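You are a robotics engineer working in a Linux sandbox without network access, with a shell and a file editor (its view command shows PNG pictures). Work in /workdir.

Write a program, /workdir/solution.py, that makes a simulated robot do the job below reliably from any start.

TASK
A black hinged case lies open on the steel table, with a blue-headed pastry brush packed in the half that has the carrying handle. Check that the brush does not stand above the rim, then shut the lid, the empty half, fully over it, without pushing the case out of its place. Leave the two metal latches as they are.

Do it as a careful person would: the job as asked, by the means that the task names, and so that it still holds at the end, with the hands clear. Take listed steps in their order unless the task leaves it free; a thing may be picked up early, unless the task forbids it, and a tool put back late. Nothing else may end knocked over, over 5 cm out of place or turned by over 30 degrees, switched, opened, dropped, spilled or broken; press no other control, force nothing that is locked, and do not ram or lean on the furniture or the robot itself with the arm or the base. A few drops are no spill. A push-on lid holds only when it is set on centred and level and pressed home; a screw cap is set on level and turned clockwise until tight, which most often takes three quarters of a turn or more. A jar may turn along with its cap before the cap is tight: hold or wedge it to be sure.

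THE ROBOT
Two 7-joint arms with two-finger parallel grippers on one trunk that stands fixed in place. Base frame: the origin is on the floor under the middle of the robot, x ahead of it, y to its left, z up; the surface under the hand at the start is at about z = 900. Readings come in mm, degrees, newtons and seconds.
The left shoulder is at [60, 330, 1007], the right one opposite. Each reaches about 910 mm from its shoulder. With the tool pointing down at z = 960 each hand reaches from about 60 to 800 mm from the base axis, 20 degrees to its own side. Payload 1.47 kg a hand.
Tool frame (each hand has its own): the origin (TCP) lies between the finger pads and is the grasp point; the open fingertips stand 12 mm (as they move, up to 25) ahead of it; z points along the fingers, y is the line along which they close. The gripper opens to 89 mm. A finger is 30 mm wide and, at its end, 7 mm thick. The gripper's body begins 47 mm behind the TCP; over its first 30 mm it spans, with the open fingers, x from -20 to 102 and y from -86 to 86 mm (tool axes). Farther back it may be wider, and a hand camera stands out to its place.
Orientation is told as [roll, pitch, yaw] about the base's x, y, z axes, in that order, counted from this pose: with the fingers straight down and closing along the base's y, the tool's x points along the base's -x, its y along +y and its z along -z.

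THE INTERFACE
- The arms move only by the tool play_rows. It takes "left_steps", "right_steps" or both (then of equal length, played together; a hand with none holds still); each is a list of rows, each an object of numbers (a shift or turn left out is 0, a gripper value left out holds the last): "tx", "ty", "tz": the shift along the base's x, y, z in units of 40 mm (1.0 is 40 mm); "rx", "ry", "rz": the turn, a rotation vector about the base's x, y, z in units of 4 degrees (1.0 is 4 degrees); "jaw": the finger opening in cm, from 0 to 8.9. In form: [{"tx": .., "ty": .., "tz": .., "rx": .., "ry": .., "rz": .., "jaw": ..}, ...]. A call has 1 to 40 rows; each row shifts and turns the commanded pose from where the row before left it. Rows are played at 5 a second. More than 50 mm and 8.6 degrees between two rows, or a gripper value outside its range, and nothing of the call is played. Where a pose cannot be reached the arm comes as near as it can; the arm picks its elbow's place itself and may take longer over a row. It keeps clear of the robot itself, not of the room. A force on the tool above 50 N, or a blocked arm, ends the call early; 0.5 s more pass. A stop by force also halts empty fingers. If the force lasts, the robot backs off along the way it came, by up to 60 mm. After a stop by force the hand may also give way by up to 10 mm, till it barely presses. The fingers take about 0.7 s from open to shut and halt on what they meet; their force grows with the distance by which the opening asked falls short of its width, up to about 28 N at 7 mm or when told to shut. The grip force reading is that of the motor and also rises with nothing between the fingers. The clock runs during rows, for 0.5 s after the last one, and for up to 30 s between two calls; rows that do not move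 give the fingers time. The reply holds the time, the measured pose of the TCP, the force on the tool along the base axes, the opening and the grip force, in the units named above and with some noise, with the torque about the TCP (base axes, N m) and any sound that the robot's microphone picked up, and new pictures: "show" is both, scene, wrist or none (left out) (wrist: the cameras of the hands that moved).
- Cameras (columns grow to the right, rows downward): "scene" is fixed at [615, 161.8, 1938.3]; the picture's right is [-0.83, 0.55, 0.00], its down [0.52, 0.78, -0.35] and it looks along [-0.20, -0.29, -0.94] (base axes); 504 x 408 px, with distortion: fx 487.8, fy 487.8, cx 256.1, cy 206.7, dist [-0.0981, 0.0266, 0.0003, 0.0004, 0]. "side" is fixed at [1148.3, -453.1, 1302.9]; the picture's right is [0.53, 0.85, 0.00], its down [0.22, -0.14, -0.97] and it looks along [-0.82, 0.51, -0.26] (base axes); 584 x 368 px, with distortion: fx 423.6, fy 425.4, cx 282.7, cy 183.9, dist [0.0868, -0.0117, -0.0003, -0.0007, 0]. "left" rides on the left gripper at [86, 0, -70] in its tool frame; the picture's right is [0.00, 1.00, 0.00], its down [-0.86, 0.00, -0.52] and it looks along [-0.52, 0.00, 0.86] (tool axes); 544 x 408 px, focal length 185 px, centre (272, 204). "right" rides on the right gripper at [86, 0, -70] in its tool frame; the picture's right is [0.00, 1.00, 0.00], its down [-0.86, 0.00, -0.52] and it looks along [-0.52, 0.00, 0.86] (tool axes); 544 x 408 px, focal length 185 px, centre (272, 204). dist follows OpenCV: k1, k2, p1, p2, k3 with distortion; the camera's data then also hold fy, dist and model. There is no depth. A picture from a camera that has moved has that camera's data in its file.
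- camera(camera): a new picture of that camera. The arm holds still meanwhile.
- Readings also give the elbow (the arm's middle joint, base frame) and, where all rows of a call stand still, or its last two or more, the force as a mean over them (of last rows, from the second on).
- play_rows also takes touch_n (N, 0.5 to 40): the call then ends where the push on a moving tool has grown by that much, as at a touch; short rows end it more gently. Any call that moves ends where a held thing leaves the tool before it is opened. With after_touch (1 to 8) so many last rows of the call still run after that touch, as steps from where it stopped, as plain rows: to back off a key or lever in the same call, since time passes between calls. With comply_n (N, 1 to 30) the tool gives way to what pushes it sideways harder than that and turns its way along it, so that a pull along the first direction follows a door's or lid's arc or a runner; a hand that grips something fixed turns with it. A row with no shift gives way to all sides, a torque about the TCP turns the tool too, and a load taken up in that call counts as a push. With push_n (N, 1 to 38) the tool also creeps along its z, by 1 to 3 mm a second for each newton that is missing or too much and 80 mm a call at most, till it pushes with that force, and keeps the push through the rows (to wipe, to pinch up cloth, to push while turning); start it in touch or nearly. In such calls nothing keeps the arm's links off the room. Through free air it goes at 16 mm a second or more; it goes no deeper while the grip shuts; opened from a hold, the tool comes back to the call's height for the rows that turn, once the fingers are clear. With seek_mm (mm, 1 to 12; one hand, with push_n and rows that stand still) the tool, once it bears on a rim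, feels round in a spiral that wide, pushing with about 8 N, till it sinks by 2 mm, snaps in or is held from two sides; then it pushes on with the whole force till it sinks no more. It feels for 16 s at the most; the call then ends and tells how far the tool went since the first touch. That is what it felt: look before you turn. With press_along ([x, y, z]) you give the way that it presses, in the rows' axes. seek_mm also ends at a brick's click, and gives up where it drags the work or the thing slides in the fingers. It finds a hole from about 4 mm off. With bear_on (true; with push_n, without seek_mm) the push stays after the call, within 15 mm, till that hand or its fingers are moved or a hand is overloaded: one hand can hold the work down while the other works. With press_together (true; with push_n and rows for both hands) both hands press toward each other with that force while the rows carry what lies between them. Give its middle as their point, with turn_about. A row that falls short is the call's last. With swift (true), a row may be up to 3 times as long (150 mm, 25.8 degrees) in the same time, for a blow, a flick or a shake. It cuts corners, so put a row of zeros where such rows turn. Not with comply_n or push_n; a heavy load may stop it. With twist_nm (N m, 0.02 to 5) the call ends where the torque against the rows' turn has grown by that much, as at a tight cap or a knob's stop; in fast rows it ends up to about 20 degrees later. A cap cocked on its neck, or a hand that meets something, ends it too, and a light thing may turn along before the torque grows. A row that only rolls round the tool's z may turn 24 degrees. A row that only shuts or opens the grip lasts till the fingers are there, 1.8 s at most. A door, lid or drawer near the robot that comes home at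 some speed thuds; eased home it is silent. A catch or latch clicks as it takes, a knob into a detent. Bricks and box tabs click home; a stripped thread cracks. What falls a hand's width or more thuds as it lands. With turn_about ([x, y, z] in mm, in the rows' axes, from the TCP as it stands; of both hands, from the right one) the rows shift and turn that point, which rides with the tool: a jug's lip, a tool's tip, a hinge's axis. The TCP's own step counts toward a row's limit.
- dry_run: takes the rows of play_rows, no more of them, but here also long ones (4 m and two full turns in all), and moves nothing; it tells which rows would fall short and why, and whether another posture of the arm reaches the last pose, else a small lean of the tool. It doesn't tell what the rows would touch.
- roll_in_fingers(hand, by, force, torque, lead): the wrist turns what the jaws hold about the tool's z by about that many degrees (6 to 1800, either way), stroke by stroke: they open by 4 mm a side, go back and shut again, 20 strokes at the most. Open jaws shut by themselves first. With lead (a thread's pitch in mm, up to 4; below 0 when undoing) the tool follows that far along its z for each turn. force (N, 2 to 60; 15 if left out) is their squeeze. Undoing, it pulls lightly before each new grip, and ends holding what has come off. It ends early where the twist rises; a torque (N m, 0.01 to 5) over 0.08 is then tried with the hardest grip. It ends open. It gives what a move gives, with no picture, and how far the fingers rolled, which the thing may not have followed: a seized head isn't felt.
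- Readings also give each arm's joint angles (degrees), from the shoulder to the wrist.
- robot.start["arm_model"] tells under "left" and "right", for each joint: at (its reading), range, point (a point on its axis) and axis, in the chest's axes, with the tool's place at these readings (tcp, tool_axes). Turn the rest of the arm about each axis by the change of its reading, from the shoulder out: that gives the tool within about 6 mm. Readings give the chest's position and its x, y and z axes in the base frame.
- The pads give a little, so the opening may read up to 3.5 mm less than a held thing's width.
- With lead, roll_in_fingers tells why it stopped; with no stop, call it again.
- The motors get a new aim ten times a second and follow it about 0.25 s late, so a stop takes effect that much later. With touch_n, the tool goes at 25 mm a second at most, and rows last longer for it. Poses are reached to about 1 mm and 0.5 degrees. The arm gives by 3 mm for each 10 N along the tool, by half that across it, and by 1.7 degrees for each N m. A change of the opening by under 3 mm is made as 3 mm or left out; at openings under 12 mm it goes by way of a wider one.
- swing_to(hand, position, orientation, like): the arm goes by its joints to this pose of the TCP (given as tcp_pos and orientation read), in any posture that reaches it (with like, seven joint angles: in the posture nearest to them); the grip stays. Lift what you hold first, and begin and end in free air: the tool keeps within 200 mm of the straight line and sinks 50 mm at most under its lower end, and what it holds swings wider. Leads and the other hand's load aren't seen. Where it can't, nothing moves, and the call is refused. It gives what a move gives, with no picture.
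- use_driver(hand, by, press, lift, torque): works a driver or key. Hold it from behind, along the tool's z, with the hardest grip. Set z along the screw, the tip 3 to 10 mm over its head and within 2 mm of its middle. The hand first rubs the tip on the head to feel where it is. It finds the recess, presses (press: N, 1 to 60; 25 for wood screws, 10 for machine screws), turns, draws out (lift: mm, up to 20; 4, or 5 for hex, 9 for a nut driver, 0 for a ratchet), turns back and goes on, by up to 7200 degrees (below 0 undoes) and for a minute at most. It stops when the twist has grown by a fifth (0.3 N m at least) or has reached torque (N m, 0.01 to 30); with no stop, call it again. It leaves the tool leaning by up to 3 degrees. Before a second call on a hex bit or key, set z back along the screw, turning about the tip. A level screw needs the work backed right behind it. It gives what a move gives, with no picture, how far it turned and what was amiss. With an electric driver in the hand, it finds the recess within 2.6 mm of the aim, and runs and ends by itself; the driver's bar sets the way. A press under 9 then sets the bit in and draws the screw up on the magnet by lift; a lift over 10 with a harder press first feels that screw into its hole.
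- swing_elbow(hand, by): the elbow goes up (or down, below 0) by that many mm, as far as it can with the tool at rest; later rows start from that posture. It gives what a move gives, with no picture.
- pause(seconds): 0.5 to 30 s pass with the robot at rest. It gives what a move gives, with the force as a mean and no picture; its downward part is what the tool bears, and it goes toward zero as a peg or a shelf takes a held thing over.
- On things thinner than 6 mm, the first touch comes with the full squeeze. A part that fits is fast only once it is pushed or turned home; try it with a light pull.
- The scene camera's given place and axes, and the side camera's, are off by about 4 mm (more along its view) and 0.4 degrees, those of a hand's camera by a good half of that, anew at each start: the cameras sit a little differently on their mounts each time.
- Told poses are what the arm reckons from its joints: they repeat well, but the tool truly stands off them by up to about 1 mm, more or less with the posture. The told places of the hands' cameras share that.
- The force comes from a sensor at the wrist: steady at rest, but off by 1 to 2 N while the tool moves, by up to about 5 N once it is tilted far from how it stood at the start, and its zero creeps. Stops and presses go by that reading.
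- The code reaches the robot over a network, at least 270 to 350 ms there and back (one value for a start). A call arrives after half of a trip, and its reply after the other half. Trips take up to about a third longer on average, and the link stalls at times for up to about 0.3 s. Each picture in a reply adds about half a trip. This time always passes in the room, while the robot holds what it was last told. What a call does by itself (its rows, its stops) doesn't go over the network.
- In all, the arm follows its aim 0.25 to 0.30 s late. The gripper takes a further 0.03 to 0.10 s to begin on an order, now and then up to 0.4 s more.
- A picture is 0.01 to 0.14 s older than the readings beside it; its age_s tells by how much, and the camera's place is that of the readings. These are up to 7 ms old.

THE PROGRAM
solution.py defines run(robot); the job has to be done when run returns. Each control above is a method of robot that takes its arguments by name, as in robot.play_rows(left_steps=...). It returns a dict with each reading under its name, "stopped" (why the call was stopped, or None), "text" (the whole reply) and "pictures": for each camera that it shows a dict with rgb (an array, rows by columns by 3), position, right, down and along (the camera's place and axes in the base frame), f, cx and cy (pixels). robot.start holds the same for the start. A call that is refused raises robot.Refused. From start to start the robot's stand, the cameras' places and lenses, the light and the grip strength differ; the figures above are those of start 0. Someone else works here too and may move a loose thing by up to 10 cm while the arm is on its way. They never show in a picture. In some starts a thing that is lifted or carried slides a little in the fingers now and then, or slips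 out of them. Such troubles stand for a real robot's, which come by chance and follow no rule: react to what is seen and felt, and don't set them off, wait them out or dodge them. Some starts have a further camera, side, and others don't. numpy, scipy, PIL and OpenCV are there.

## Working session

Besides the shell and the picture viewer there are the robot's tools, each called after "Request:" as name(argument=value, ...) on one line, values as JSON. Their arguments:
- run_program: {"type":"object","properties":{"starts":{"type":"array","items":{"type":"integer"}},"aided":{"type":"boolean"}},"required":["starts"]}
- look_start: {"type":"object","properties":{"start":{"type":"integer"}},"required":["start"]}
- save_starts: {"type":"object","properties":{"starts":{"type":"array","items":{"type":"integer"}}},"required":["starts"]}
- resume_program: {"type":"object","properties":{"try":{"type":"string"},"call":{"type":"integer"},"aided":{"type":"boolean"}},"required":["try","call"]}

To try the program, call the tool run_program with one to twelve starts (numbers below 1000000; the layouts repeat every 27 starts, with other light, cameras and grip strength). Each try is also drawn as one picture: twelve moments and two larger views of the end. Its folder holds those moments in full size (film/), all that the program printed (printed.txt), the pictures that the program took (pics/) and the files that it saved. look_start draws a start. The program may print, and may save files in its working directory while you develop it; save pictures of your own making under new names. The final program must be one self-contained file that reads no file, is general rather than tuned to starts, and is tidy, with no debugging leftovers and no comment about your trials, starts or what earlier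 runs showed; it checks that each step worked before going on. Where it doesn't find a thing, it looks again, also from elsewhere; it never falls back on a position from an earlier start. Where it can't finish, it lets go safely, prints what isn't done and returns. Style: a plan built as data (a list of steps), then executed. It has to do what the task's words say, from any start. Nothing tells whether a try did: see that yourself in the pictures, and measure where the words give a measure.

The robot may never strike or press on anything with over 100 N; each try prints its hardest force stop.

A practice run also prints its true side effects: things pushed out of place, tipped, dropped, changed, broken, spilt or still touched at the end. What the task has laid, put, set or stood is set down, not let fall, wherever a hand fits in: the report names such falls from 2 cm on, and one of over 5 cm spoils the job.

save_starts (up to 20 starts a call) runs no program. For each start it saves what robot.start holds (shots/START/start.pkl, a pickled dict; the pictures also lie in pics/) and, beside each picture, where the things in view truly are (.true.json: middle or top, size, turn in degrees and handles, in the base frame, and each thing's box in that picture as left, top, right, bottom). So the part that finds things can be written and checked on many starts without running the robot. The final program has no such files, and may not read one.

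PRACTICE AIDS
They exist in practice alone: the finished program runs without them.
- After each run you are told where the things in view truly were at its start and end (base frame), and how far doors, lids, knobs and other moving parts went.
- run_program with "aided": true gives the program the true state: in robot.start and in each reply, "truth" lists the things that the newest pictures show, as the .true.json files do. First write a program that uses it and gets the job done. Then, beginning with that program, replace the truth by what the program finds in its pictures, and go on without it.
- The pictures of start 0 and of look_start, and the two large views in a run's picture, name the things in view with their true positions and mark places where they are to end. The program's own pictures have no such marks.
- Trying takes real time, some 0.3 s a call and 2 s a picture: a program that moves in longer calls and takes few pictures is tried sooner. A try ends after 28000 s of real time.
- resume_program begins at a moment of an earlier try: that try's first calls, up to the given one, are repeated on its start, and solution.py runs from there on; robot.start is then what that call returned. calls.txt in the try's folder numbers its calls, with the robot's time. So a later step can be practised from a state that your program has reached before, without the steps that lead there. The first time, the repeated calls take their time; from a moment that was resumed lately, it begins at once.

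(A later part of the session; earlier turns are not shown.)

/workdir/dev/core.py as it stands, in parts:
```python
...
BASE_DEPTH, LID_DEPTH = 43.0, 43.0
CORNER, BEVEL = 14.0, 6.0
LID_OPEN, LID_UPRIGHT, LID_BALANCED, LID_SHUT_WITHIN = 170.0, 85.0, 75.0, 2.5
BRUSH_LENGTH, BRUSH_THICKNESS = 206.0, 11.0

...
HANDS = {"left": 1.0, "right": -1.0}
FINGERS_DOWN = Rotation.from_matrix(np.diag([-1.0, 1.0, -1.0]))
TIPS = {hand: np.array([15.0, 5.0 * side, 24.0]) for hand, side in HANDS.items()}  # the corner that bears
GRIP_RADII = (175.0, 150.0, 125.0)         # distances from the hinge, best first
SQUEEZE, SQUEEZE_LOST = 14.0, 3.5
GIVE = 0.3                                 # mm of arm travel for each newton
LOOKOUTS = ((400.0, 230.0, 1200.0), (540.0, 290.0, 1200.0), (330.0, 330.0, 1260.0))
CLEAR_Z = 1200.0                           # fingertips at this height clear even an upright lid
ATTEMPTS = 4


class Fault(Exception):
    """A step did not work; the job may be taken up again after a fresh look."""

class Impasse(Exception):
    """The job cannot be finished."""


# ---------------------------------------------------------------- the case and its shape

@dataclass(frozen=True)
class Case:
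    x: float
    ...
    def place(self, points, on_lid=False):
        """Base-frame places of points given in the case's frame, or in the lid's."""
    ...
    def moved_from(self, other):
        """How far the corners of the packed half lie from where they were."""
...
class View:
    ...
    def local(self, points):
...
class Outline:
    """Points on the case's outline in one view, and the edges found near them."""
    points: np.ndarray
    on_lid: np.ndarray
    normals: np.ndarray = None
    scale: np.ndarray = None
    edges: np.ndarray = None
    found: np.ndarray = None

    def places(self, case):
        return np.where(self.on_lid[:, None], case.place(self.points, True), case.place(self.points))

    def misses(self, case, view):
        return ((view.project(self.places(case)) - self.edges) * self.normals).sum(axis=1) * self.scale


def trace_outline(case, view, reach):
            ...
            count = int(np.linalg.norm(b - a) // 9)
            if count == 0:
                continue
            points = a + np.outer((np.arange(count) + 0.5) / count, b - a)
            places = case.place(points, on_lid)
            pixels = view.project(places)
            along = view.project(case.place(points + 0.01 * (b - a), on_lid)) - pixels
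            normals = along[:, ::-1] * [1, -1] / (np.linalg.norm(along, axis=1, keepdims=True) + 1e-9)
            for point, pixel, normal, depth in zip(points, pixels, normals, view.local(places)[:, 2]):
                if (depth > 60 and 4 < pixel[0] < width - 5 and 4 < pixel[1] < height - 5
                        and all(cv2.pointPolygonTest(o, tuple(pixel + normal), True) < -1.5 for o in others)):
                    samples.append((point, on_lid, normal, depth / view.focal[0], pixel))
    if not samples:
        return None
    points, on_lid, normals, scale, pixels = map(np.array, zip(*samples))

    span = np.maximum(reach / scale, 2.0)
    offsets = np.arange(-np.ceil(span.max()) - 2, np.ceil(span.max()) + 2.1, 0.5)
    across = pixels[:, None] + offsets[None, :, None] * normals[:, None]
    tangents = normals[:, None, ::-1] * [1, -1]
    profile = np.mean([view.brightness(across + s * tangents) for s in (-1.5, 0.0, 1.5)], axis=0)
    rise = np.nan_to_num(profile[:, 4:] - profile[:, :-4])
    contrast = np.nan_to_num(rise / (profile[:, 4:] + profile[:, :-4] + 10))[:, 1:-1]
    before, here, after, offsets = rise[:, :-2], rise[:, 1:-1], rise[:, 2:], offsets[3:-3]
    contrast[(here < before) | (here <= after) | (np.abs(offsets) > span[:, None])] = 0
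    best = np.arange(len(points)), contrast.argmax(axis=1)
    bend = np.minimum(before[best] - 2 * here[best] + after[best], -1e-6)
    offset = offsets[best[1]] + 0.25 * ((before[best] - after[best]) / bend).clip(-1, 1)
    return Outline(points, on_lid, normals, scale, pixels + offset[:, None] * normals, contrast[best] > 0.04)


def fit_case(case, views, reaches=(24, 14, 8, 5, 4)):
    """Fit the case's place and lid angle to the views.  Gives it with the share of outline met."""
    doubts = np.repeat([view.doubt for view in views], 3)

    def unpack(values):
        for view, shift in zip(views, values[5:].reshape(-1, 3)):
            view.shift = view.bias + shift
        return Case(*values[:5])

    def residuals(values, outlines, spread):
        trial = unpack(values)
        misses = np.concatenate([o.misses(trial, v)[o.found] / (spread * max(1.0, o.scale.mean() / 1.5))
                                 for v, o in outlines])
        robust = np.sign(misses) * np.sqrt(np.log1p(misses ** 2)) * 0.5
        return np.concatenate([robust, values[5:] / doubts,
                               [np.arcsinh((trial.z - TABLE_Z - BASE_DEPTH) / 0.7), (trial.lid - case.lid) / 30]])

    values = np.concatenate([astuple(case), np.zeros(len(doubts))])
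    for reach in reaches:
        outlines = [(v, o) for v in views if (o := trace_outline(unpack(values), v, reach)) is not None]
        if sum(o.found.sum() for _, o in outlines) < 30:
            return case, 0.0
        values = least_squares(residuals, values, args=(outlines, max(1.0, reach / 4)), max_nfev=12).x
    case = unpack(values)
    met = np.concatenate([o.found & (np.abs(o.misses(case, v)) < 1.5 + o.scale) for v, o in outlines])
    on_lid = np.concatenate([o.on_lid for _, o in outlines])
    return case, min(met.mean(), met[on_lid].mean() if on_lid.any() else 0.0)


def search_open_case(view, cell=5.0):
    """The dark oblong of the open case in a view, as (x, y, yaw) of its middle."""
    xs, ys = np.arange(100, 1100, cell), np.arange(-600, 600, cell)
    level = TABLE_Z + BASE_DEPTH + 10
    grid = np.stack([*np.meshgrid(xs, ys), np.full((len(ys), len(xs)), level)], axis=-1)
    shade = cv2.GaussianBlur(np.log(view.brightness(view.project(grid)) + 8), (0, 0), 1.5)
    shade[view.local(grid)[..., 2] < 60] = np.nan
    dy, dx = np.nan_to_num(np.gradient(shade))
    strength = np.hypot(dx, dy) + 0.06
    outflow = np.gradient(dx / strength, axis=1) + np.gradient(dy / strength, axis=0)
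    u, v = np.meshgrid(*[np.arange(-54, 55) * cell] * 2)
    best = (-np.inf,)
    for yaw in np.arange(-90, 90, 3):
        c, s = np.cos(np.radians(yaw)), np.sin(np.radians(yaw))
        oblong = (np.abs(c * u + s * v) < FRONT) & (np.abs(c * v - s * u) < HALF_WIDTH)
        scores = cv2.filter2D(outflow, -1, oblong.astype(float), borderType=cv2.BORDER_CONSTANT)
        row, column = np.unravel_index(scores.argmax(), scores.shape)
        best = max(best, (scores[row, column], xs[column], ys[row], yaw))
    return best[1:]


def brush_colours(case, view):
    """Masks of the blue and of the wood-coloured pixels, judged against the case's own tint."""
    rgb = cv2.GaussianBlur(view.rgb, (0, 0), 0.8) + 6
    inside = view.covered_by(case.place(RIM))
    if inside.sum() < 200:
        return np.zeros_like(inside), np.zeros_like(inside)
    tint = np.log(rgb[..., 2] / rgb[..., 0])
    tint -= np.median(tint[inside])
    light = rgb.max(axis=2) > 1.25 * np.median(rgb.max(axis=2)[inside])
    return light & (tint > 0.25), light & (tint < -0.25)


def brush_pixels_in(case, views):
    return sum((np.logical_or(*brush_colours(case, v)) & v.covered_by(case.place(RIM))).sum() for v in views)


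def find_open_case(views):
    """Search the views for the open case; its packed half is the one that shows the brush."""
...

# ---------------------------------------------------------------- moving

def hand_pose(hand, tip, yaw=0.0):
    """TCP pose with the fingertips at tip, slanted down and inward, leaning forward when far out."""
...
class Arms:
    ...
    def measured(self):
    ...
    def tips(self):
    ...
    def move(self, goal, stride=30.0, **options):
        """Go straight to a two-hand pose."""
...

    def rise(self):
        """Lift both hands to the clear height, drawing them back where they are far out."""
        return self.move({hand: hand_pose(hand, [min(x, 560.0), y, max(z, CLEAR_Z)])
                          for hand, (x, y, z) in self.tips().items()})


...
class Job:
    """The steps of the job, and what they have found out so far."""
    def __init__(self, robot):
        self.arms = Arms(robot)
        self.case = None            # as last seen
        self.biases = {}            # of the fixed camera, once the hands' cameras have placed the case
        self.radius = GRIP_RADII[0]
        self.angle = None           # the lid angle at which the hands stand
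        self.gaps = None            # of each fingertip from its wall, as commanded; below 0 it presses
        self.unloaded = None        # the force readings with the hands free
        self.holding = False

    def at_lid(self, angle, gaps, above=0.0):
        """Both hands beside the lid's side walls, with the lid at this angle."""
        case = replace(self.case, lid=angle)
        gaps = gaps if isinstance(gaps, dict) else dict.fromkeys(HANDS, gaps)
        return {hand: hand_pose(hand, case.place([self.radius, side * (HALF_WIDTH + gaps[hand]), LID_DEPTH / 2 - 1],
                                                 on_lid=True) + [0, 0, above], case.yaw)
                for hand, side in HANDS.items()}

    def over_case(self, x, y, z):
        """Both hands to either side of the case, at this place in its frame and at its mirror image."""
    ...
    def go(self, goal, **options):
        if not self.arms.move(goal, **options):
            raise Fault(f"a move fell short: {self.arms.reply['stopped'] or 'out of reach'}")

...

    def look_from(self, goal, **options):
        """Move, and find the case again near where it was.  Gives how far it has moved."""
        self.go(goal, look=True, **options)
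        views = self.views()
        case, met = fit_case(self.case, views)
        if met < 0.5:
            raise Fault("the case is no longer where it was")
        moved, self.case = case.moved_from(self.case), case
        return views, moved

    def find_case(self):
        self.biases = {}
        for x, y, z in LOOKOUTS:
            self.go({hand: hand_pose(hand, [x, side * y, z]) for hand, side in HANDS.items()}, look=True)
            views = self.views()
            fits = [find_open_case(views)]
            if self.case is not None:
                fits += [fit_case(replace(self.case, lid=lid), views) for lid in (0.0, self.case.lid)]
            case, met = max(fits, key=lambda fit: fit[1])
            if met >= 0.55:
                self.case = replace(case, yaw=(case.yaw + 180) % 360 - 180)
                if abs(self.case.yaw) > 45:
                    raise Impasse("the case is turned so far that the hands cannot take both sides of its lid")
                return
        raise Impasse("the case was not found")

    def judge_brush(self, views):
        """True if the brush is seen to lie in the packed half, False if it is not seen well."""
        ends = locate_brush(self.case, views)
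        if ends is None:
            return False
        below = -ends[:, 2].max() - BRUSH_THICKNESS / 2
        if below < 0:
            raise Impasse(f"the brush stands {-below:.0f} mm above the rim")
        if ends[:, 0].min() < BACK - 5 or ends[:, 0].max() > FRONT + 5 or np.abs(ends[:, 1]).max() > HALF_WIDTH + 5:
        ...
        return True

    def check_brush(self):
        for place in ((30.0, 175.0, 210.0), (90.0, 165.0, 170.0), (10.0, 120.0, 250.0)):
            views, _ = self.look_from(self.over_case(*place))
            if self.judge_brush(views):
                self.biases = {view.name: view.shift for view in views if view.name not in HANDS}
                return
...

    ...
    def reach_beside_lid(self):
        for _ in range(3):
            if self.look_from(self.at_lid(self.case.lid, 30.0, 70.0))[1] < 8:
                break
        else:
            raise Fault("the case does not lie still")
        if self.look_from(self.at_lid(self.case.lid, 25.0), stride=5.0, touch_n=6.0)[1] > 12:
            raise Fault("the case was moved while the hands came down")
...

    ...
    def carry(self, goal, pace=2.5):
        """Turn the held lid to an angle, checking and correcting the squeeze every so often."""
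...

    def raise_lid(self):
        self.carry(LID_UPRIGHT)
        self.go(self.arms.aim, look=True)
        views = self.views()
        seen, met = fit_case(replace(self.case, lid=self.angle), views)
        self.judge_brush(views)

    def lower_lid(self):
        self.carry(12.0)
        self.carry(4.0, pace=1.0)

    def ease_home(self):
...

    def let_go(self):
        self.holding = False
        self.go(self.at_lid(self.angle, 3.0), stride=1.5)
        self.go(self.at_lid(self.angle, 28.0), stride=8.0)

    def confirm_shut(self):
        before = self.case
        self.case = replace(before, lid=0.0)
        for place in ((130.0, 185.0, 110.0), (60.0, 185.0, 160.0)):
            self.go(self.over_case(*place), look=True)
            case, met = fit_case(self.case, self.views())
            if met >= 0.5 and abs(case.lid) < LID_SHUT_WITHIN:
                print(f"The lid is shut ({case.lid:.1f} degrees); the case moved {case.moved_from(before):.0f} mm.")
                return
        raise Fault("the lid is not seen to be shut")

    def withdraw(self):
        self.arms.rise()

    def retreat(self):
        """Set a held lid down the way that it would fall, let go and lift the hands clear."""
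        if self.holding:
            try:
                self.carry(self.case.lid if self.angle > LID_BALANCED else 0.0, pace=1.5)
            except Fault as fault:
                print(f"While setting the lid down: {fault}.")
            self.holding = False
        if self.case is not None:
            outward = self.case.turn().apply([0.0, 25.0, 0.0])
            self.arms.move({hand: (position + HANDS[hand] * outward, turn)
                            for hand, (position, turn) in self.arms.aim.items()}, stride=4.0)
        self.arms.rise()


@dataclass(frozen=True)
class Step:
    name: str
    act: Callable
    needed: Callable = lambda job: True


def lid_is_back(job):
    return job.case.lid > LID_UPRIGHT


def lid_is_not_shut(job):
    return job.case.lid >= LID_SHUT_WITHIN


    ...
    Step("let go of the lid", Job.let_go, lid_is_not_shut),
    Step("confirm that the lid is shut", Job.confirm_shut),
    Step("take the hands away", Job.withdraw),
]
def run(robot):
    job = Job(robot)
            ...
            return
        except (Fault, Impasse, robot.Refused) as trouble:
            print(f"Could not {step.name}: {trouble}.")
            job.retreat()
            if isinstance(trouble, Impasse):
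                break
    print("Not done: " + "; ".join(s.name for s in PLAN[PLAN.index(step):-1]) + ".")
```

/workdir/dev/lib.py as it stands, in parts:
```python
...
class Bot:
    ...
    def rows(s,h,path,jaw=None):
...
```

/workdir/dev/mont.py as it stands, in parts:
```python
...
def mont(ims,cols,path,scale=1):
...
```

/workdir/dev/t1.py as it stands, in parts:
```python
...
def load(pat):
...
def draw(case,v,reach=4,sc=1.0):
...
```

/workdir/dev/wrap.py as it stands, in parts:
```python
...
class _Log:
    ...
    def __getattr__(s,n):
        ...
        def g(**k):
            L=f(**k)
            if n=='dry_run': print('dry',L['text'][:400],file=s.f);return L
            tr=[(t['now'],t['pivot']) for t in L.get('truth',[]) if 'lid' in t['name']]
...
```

```bash
cd /workdir; python3 - <<'E'
s=open('dev/core.py').read()
def rep(a,b):
    global s
    assert s.count(a)>=1,a
    s=s.replace(a,b)
rep('''    tint -= np.median(tint[inside])
    light = rgb.max(axis=2) > 1.25 * np.median(rgb.max(axis=2)[inside])
    return light & (tint > 0.25), light & (tint < -0.25)
''','''    cast = np.median(tint[inside])
    light = rgb.max(axis=2) > 1.1 * np.median(rgb.max(axis=2)[inside])
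    return light & (tint > max(cast + 0.25, 0.12)), light & (tint < min(cast - 0.25, -0.06))
''')
rep('''    normals: np.ndarray = None
    scale: np.ndarray = None
    edges: np.ndarray = None
    found: np.ndarray = None
''','''    normals: np.ndarray         # outward, in the picture
    scale: np.ndarray           # mm for each pixel
    edges: np.ndarray
    found: np.ndarray
    trust: np.ndarray           # low for edges under the rim, where shadows and reflections lie
''')
rep('''    return Outline(points, on_lid, normals, scale, pixels + offset[:, None] * normals, contrast[best] > 0.04)
''','''    return Outline(points, on_lid, normals, scale, pixels + offset[:, None] * normals,
                   contrast[best] > 0.04, np.where(heights < case.z - 1, 0.15, 1.0))
''')
rep('''            for point, pixel, normal, depth in zip(points, pixels, normals, view.local(places)[:, 2]):
''','''            for point, place, pixel, normal in zip(points, places, pixels, normals):
                depth = view.local(place)[2]
''')
rep('depth / view.focal[0], pixel))','depth / view.focal[0], pixel, place[2]))')
rep('points, on_lid, normals, scale, pixels = map','points, on_lid, normals, scale, pixels, heights = map')
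rep('''        robust = np.sign(misses) * np.sqrt(np.log1p(misses ** 2)) * 0.5
''','''        trust = np.concatenate([o.trust[o.found] for _, o in outlines])
        robust = 0.5 * trust * np.sign(misses) * np.sqrt(np.log1p(misses ** 2))
''')
open('dev/core.py','w').write(s)
E
cat > dev/t4.py <<'E'
import sys;sys.path.insert(0,'dev')
from t1 import *
last=None;rows={}
for f,k,T,V in load(sys.argv[1]):
    if k==0: bias={};c,m=find_open_case(V)
    else:
        for v in V:
            if v.name in bias: v.bias=bias[v.name];v.doubt=.5
        c,m=fit_case(replace(last,lid=T.lid) if T.lid<169 else last,V)
    if k==1: bias={'scene':[v for v in V if v.name=='scene'][0].shift}
    if T.lid>169:last=c
    e=np.array(astuple(c))-astuple(T)
    rows.setdefault(k if T.lid>169 else 'mid' if T.lid>10 else 'shut',[]).append([*e,m])
np.set_printoptions(suppress=True,linewidth=150)
for k,r in rows.items():
    r=np.array(r);print(k,len(r),'mean',r.mean(0).round(1),'sd',r.std(0).round(1),'max',abs(r).max(0)[:5].round(1),'minmet',r[:,5].min().round(2))
E
python3 dev/t4.py 'runs/00[78]*'
```

```text
0 9 mean [-1.   0.7 -0.4 -0.  -0.1  1. ] sd [1.1 1.4 0.5 0.2 0.3 0. ] max [2.5 2.7 1.7 0.2 0.6] minmet 0.88
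1 9 mean [-1.   1.1 -0.6 -0.   0.   0.9] sd [1.1 1.3 0.7 0.1 0.4 0. ] max [2.1 3.2 2.3 0.2 0.9] minmet 0.9
2 9 mean [-1.  -1.1 -0.1 -0.   1.   0.8] sd [1.1 6.9 0.1 0.3 0.8 0.2] max [ 2.  20.3  0.4  0.5  2.3] minmet 0.44
3 9 mean [-1.2  1.1 -0.   0.   1.6  0.9] sd [1.  1.2 0.1 0.3 0.8 0.1] max [2.1 3.2 0.4 0.5 3.4] minmet 0.75
mid 9 mean [ 0.5  0.6 -0.6 -0.1  0.2  0.9] sd [2.5 1.5 0.9 0.2 0.2 0. ] max [6.6 3.4 3.3 0.5 0.5] minmet 0.81
shut 11 mean [ 0.7  0.9  0.1 -0.   0.2  0.9] sd [1.5 2.2 0.2 0.2 0.9 0.1] max [3.6 6.  0.4 0.3 2.6] minmet 0.72
4 1 mean [-0.8  2.2 -0.4  0.4  2.3  0.9] sd [0. 0. 0. 0. 0. 0.] max [0.8 2.2 0.4 0.4 2.3] minmet 0.9
```

```bash
cd /workdir; cat >> dev/t4.py <<'E'
E
python3 - <<'E'
s=open('/workdir/dev/t4.py').read()
s=s.replace("last=None;","ims=[];last=None;").replace("    rows.setdefault","    if len(ims)<9 and (abs(e[:2]).max()>6.5 or T.lid<10 and abs(e[4])>1.5 or m<.6): print(f,k,e.round(1),m);ims+=[draw(c,v)[:380] for v in V]\n    rows.setdefault")
s+="if ims: mont(ims,3,'dev/a.png')\n"
open('/workdir/dev/t4.py','w').write(s)
E
python3 dev/t4.py 'runs/00[78]*' | grep runs
```

```text
runs/007_start2/log.pkl 5 [ 6.6  3.  -0.7  0.3  0.5] 0.8835616438356164
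runs/008_start5/log.pkl 2 [ -1.9 -20.3  -0.1  -0.3   1.9] 0.44041450777202074
runs/008_start9/log.pkl 5 [0.7 3.  0.1 0.3 2.6] 0.9556962025316456
```

View /workdir/dev/a.png

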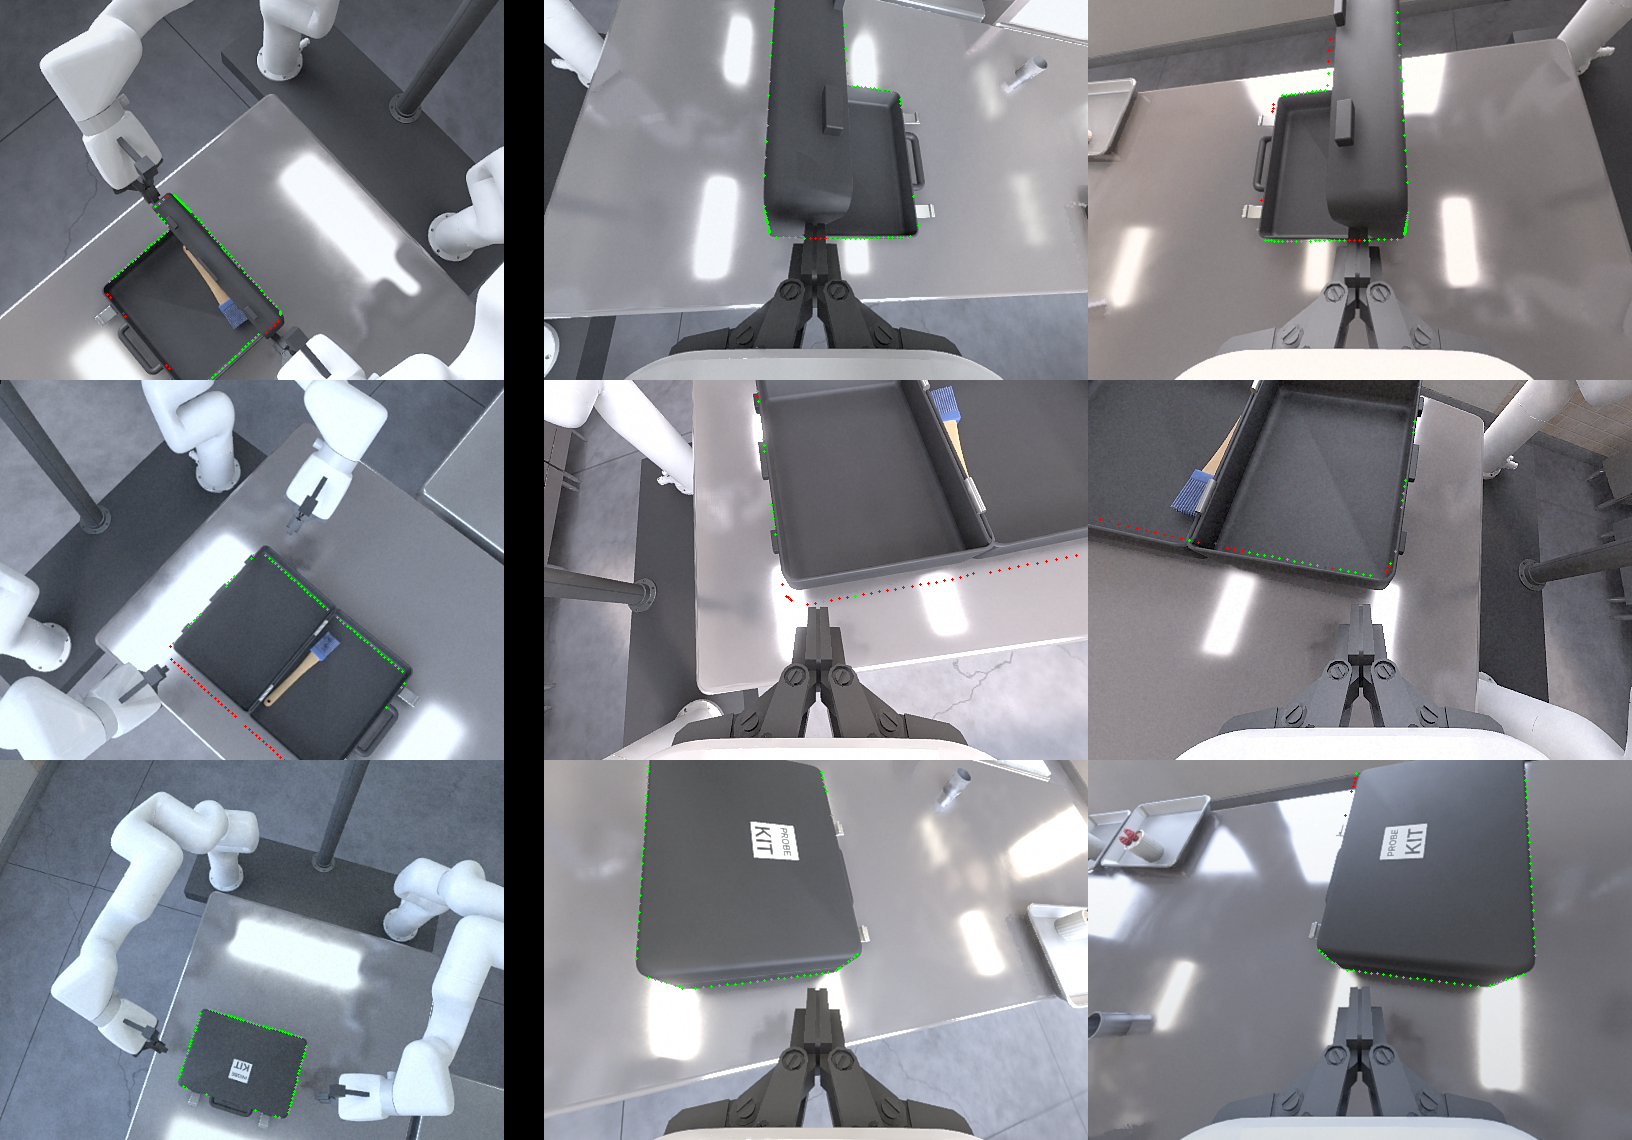

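```bash
cd /workdir; python3 - <<'E'
s=open('dev/core.py').read()
def rep(a,b):
    global s
    assert s.count(a)>=1,a
    s=s.replace(a,b)
rep('''LID_OPEN, LID_UPRIGHT, LID_BALANCED, LID_SHUT_WITHIN = 170.0, 85.0, 75.0, 2.5
''','''LID_OPEN, LID_RAISED, LID_BALANCED = 170.0, 118.0, 75.0
LOOKS_SHUT, FEELS_SHUT = 6.0, 1.0          # lid angles that pass for shut, by sight and by touch
''')
rep('''TIPS = {hand: np.array([15.0, 5.0 * side, 24.0]) for hand, side in HANDS.items()}  # the corner that bears
''','''FINGER_END = np.array([[x, y, 24.0] for x in (15.0, -15.0) for y in (5.0, -5.0)])  # corners, when shut
TIPS = {"left": FINGER_END[0], "right": FINGER_END[1]}  # the corner that bears on the lid's wall
''')
rep('''class Impasse(Exception):
    """The job cannot be finished."""


''','')
rep('raise Impasse','raise Fault')
rep('''def fit_case(case, views, reaches=(24, 14, 8, 5, 4)):
    """Fit the case's place and lid angle to the views.  Gives it with the share of outline met."""
''','''def refine_case(case, views, reaches):
    """Fit the case's place and lid angle to the views.  Gives it with the share of outline met."""
''')
rep('''        trust = np.concatenate([o.trust[o.found] for _, o in outlines])
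''','''        trust = np.concatenate([o.trust[o.found] for _, o in outlines]) if spread < 2 else 1.0
''')
rep('''def search_open_case(''','''def fit_case(case, views):
    """The same, searching close by first and farther afield only if that fits badly."""
    near = refine_case(case, views, (8, 5, 4))
    if near[1] > 0.8:
        return near
    shifts = [view.shift for view in views]
    far = refine_case(case, views, (24, 14, 8, 5, 4))
    if far[1] > near[1]:
        return far
    for view, shift in zip(views, shifts):
        view.shift = shift
    return near


def search_open_case(''')
a=s.index('    def look_from(self');b=s.index('    def judge_brush')
s=s[:a]+'''    def look_from(self, goal, **options):
        """Move, and find the case again near where it was.  Gives it with the views."""
        self.go(goal, look=True, **options)
        views = self.views()
        case, met = fit_case(self.case, views)
        if met < GOOD_FIT:
            raise Fault("the case is no longer as it was")
        return case, views

    def track_from(self, goal, **options):
        """Move, look, and follow the case over the table.  Gives how far it has moved."""
        seen, _ = self.look_from(goal, **options)
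        if abs(seen.lid - self.case.lid) > 8:
            raise Fault("the lid has been moved")
        before, self.case = self.case, replace(self.case, x=seen.x, y=seen.y, yaw=seen.yaw)
        return self.case.moved_from(before)

    def find_case(self):
        self.biases = {}
        for x, y, z in LOOKOUTS:
            self.go({hand: hand_pose(hand, [x, side * y, z]) for hand, side in HANDS.items()}, look=True)
            views = self.views()
            fits = [find_open_case(views)]
            if self.case is not None:
                fits += [fit_case(replace(self.case, lid=lid), views) for lid in (0.0, self.case.lid)]
            case, met = max(fits, key=lambda fit: fit[1])
            if met >= GOOD_FIT and abs(case.yaw) < 45:
                self.case = case
                return
        raise Fault("no case was seen whose lid the hands can take by both sides")

'''+s[b:]
rep('''ATTEMPTS = 4
''','''GOOD_FIT = 0.6                             # share of the case's outline that the pictures must bear out
ATTEMPTS = 4
''')
a=s.index('    def judge_brush');b=s.index('    def check_brush')
j=s[a:b];s=s[:a]+s[b:]
j='\n'.join(l[4:] for l in j.split('\n')).replace('(self, views)','(case, views)').replace('self.case','case')
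rep('''# ---------------------------------------------------------------- moving''',j+'''
# ---------------------------------------------------------------- moving''')
rep('''            views, _ = self.look_from(self.over_case(*place))
            if self.judge_brush(views):
''','''            self.case, views = self.look_from(self.over_case(*place))
            if judge_brush(self.case, views):
''')
rep('self.look_from(self.at_lid(self.case.lid, 30.0, 70.0))[1]','self.track_from(self.at_lid(self.case.lid, 30.0, 70.0))')
rep('self.look_from(self.at_lid(self.case.lid, 25.0), stride=5.0, touch_n=6.0)[1]','self.track_from(self.at_lid(self.case.lid, 25.0), stride=5.0, touch_n=6.0)')
rep('LID_DEPTH / 2 - 1','GRIP_DEPTH')
rep('''SQUEEZE, SQUEEZE_LOST''','''GRIP_DEPTH = 19.0                          # from the rim to the middle of the wall's flat part
SQUEEZE, SQUEEZE_LOST''')
a=s.index('    def raise_lid');b=s.index('    def lower_lid')
s=s[:a]+'''    def raise_lid(self):
        self.carry(LID_RAISED)
        self.go(self.arms.aim, look=True)
        views = self.views()
        seen, met = fit_case(replace(self.case, lid=self.angle), views)
        if met >= GOOD_FIT:
            if abs(seen.lid - self.angle) > 5:
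                raise Fault("the lid is sliding between the hands")
            judge_brush(seen, views)

'''+s[b:]
a=s.index('    def let_go');b=s.index('@dataclass(frozen=True)\nclass Step')
s=s[:a]+'''    def let_go(self):
        self.holding = False
        self.go(self.at_lid(self.angle, 3.0), stride=1.5)
        self.go(self.at_lid(self.angle, 28.0), stride=8.0)
        self.gaps = None

    def see_shut(self):
        before = self.case
        for place in ((110.0, 185.0, 130.0), (60.0, 185.0, 180.0)):
            self.go(self.over_case(*place), look=True)
            seen, met = fit_case(replace(before, lid=0.0), self.views())
            if met >= GOOD_FIT and abs(seen.lid) < LOOKS_SHUT:
                self.case = seen
                print(f"The lid is down, and the case lies {seen.moved_from(before):.0f} mm from where it was.")
                return
        raise Fault("the lid is not seen to be down")

    def touch_lid(self, hand, x):
        """The height of the lid's top at this distance from the hinge, by a light touch."""
        def above(height):
            place = self.case.place([x, HANDS[hand] * 95.0, LID_DEPTH + height])
            return {**self.arms.aim, hand: hand_pose(hand, place, self.case.yaw)}

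        self.go(above(55.0))
        heights = []
        while len(heights) < 2 or heights[-2] - heights[-1] > 1.5:      # a true touch repeats
            if self.arms.move(above(8.0), stride=2.5, touch_n=6.0) or len(heights) == 5:
                raise Fault("the lid's top was not felt where it should be")
            position, turn = self.arms.measured()[hand]
            heights.append(position[2] + turn.apply(FINGER_END)[:, 2].min())
        self.go(above(55.0))
        return heights[-1]

    def feel_shut(self):
        hand = "left" if self.case.y > 0 else "right"
        far, near = self.radius + 10.0, 20.0
        slope = np.degrees(np.arctan2(self.touch_lid(hand, far) - self.touch_lid(hand, near), far - near))
        if slope > FEELS_SHUT:
            raise Fault(f"the lid stays {slope:.1f} degrees ajar")
        print(f"The lid's top is level to {abs(slope):.1f} degrees.")

    def withdraw(self):
        self.go(self.arms.raised())

    def retreat(self):
        """Set a held lid down the way that it would fall, let go and lift the hands clear."""
        if self.holding:
            try:
                self.carry(self.case.lid if self.angle > LID_BALANCED else min(self.angle, 0.0), pace=1.5)
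            except Fault as fault:
                print(f"While setting the lid down: {fault}.")
            self.holding = False
        if self.gaps is not None:
            outward = self.case.turn().apply([0.0, 35.0, 0.0])
            self.arms.move({hand: (position + HANDS[hand] * outward, turn)
                            for hand, (position, turn) in self.arms.aim.items()}, stride=3.0)
            self.gaps = None
        self.arms.move(self.arms.raised())


'''+s[b:]
rep('''    def rise(self):
        """Lift both hands to the clear height, drawing them back where they are far out."""
        return self.move({hand: hand_pose(hand, [min(x, 560.0), y, max(z, CLEAR_Z)])
                          for hand, (x, y, z) in self.tips().items()})
''','''    def raised(self):
        """Both hands at the clear height, drawn back where they are far out."""
        return {hand: hand_pose(hand, [min(x, 560.0), y, max(z, CLEAR_Z)])
                for hand, (x, y, z) in self.tips().items()}
''')
rep('job.case.lid > LID_UPRIGHT','job.case.lid > LID_RAISED')
rep('job.case.lid >= LID_SHUT_WITHIN','job.case.lid >= LOOKS_SHUT')
rep('''    Step("confirm that the lid is shut", Job.confirm_shut),
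''','''    Step("see that the lid is down", Job.see_shut),
    Step("feel that the lid is fully shut", Job.feel_shut),
''')
rep('''(Fault, Impasse, robot.Refused)''','(Fault, robot.Refused)')
rep('''            if isinstance(trouble, Impasse):
                break
''','')
open('dev/core.py','w').write(s)
w=open('dev/wrap.py').read()
w=w.replace("if n=='dry_run': print('dry',L['text'][:400],file=s.f)","if n=='dry_run': print('dry',list(L),L['text'][:400],file=s.f)")
open('dev/wrap.py','w').write(w)
E
python3 dev/t4.py 'runs/00[78]*'; cat dev/core.py dev/wrap.py > solution.py; python3 -c "import solution"
cat > dev/summ.py <<'E'
import sys,glob,re
for d in sorted(glob.glob(sys.argv[1])):
    t=open(d+'/trace.txt').read()
    print(d,[x[:70] for x in set(re.findall(r"\['([^\]]*)'\]\s*$",t,re.M))],re.findall(r"\[\((\S+), (\[.*?\])\)\]",t)[-1:])
E
```

```text
runs/008_start9/log.pkl 3 [11.5  4.1  0.   0.3 -3.2] 0.8151260504201681
runs/008_start9/log.pkl 4 [-7.9  3.8 -0.2 -0.1 -3.5] 0.5054347826086957
runs/008_start9/log.pkl 5 [-0.   3.2  0.1  0.2  2.3] 0.740506329113924
0 9 mean [-1.2  0.9 -0.4 -0.  -0.1  1. ] sd [1.1 1.4 0.5 0.1 0.4 0. ] max [2.5 3.  1.7 0.3 0.6] minmet 0.89
1 9 mean [-1.   1.2 -0.5 -0.   0.   0.9] sd [1.2 1.4 0.7 0.1 0.4 0. ] max [2.1 3.4 2.3 0.2 0.9] minmet 0.86
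2 9 mean [-0.9  1.3 -0.  -0.   0.3  0.9] sd [1.2 1.4 0.1 0.3 0.4 0.1] max [1.9 3.3 0.2 0.5 0.7] minmet 0.66
3 9 mean [ 0.4  1.3 -0.  -0.   0.7  0.9] sd [4.1 1.5 0.1 0.2 1.7 0.1] max [11.5  4.1  0.1  0.4  3.4] minmet 0.75
mid 9 mean [-0.7  0.7 -0.6 -0.1 -0.2  0.9] sd [2.9 1.6 0.8 0.2 1.2 0.1] max [7.9 3.8 2.8 0.5 3.5] minmet 0.51
shut 11 mean [ 0.8  0.7  0.1 -0.   0.1  0.9] sd [1.5 1.8 0.1 0.2 0.8 0.1] max [3.6 3.3 0.3 0.3 2.3] minmet 0.71
4 1 mean [ 0.1  3.  -0.   0.4  0.7  0.9] sd [0. 0. 0. 0. 0. 0.] max [0.1 3.  0.  0.4 0.7] minmet 0.92
```

Request:
run_program(starts=[3,8,10], aided=true)

```text
start 3: the program ran to its end; ended at 120 s after 43 calls; force stops 0; side effects: none; picture: runs/009_start3/film.png
truly, at the start (base frame, mm): thermometer case lid middle [456.0, -70.0, 929.0], turned to 170.0 degrees (shut 0.0, open 170.0); pastry brush middle [589.0, -72.0, 909.0], turned 84.0 degrees
truly, at the end (base frame, mm): thermometer case lid middle [671.0, -70.0, 975.0], turned to -0.0 degrees (shut 0.0, open 170.0); pastry brush middle [592.0, -72.0, 909.0], turned 84.0 degrees; thermometer case middle [687.0, -70.0, 923.0], turned 2.0 degrees; rear case latch middle [802.0, -170.0, 927.0], turned to 80.0 degrees (shut 0.0, open 80.0); front case latch middle [803.0, 30.0, 927.0], turned to 80.0 degrees (shut 0.0, open 80.0)
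truly, parts that move: thermometer case lid turns from 0 (shut) to 170 (open) degrees: 170 at the start, -0 to 170 on the way, -0 at the end; front case latch turns from 0 (shut) to 80 (open) degrees: 80 at the start, 80 to 80 on the way, 80 at the end; rear case latch turns from 0 (shut) to 80 (open) degrees: 80 at the start, 80 to 80 on the way, 80 at the end
The top of the brush is 21 mm below the rim.
The top of the brush is 21 mm below the rim.
The lid is down, and the case lies 4 mm from where it was.
The lid's top is level to 0.1 degrees.
Done: the lid is shut over the brush and the hands are clear.

start 8: the program ran to its end; ended at 130 s after 48 calls; force stops 0; side effects: none; picture: runs/009_start8/film.png
truly, at the start (base frame, mm): thermometer case lid middle [456.0, 30.0, 929.0], turned to 170.0 degrees (shut 0.0, open 170.0); pastry brush middle [589.0, 28.0, 909.0], turned 84.0 degrees
truly, at the end (base frame, mm): thermometer case lid middle [672.0, 39.0, 975.0], turned to -0.0 degrees (shut 0.0, open 170.0); pastry brush middle [593.0, 36.0, 909.0], turned 85.0 degrees; thermometer case middle [688.0, 39.0, 923.0], turned 2.0 degrees; front case latch middle [803.0, 140.0, 927.0], turned to 80.0 degrees (shut 0.0, open 80.0); rear case latch middle [805.0, -60.0, 927.0], turned to 80.0 degrees (shut 0.0, open 80.0)
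truly, parts that move: thermometer case lid turns from 0 (shut) to 170 (open) degrees: 170 at the start, -0 to 170 on the way, -0 at the end; rear case latch turns from 0 (shut) to 80 (open) degrees: 80 at the start, 80 to 80 on the way, 80 at the end; front case latch turns from 0 (shut) to 80 (open) degrees: 80 at the start, 80 to 80 on the way, 80 at the end
The top of the brush is 22 mm below the rim.
The top of the brush is 20 mm below the rim.
The lid is down, and the case lies 7 mm from where it was.
The lid's top is level to 0.1 degrees.
Done: the lid is shut over the brush and the hands are clear.

start 10: the program ran to its end; ended at 116 s after 42 calls; force stops 0; side effects: none; picture: runs/009_start10/film.png
truly, at the start (base frame, mm): thermometer case lid middle [456.0, -20.0, 929.0], turned to 170.0 degrees (shut 0.0, open 170.0)
truly, at the end (base frame, mm): thermometer case lid middle [672.0, -20.0, 975.0], turned to -0.0 degrees (shut 0.0, open 170.0); pastry brush middle [592.0, -22.0, 909.0], turned 85.0 degrees; thermometer case middle [688.0, -20.0, 923.0], turned 2.0 degrees; rear case latch middle [804.0, -119.0, 927.0], turned to 80.0 degrees (shut 0.0, open 80.0); front case latch middle [802.0, 81.0, 927.0], turned to 80.0 degrees (shut 0.0, open 80.0)
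truly, parts that move: thermometer case lid turns from 0 (shut) to 170 (open) degrees: 170 at the start, 0 to 170 on the way, -0 at the end; front case latch turns from 0 (shut) to 80 (open) degrees: 80 at the start, 80 to 80 on the way, 80 at the end; rear case latch turns from 0 (shut) to 80 (open) degrees: 80 at the start, 80 to 80 on the way, 80 at the end
The top of the brush is 19 mm below the rim.
The top of the brush is 21 mm below the rim.
The lid is down, and the case lies 4 mm from where it was.
The lid's top is level to 0.1 degrees.
Done: the lid is shut over the brush and the hands are clear.
```

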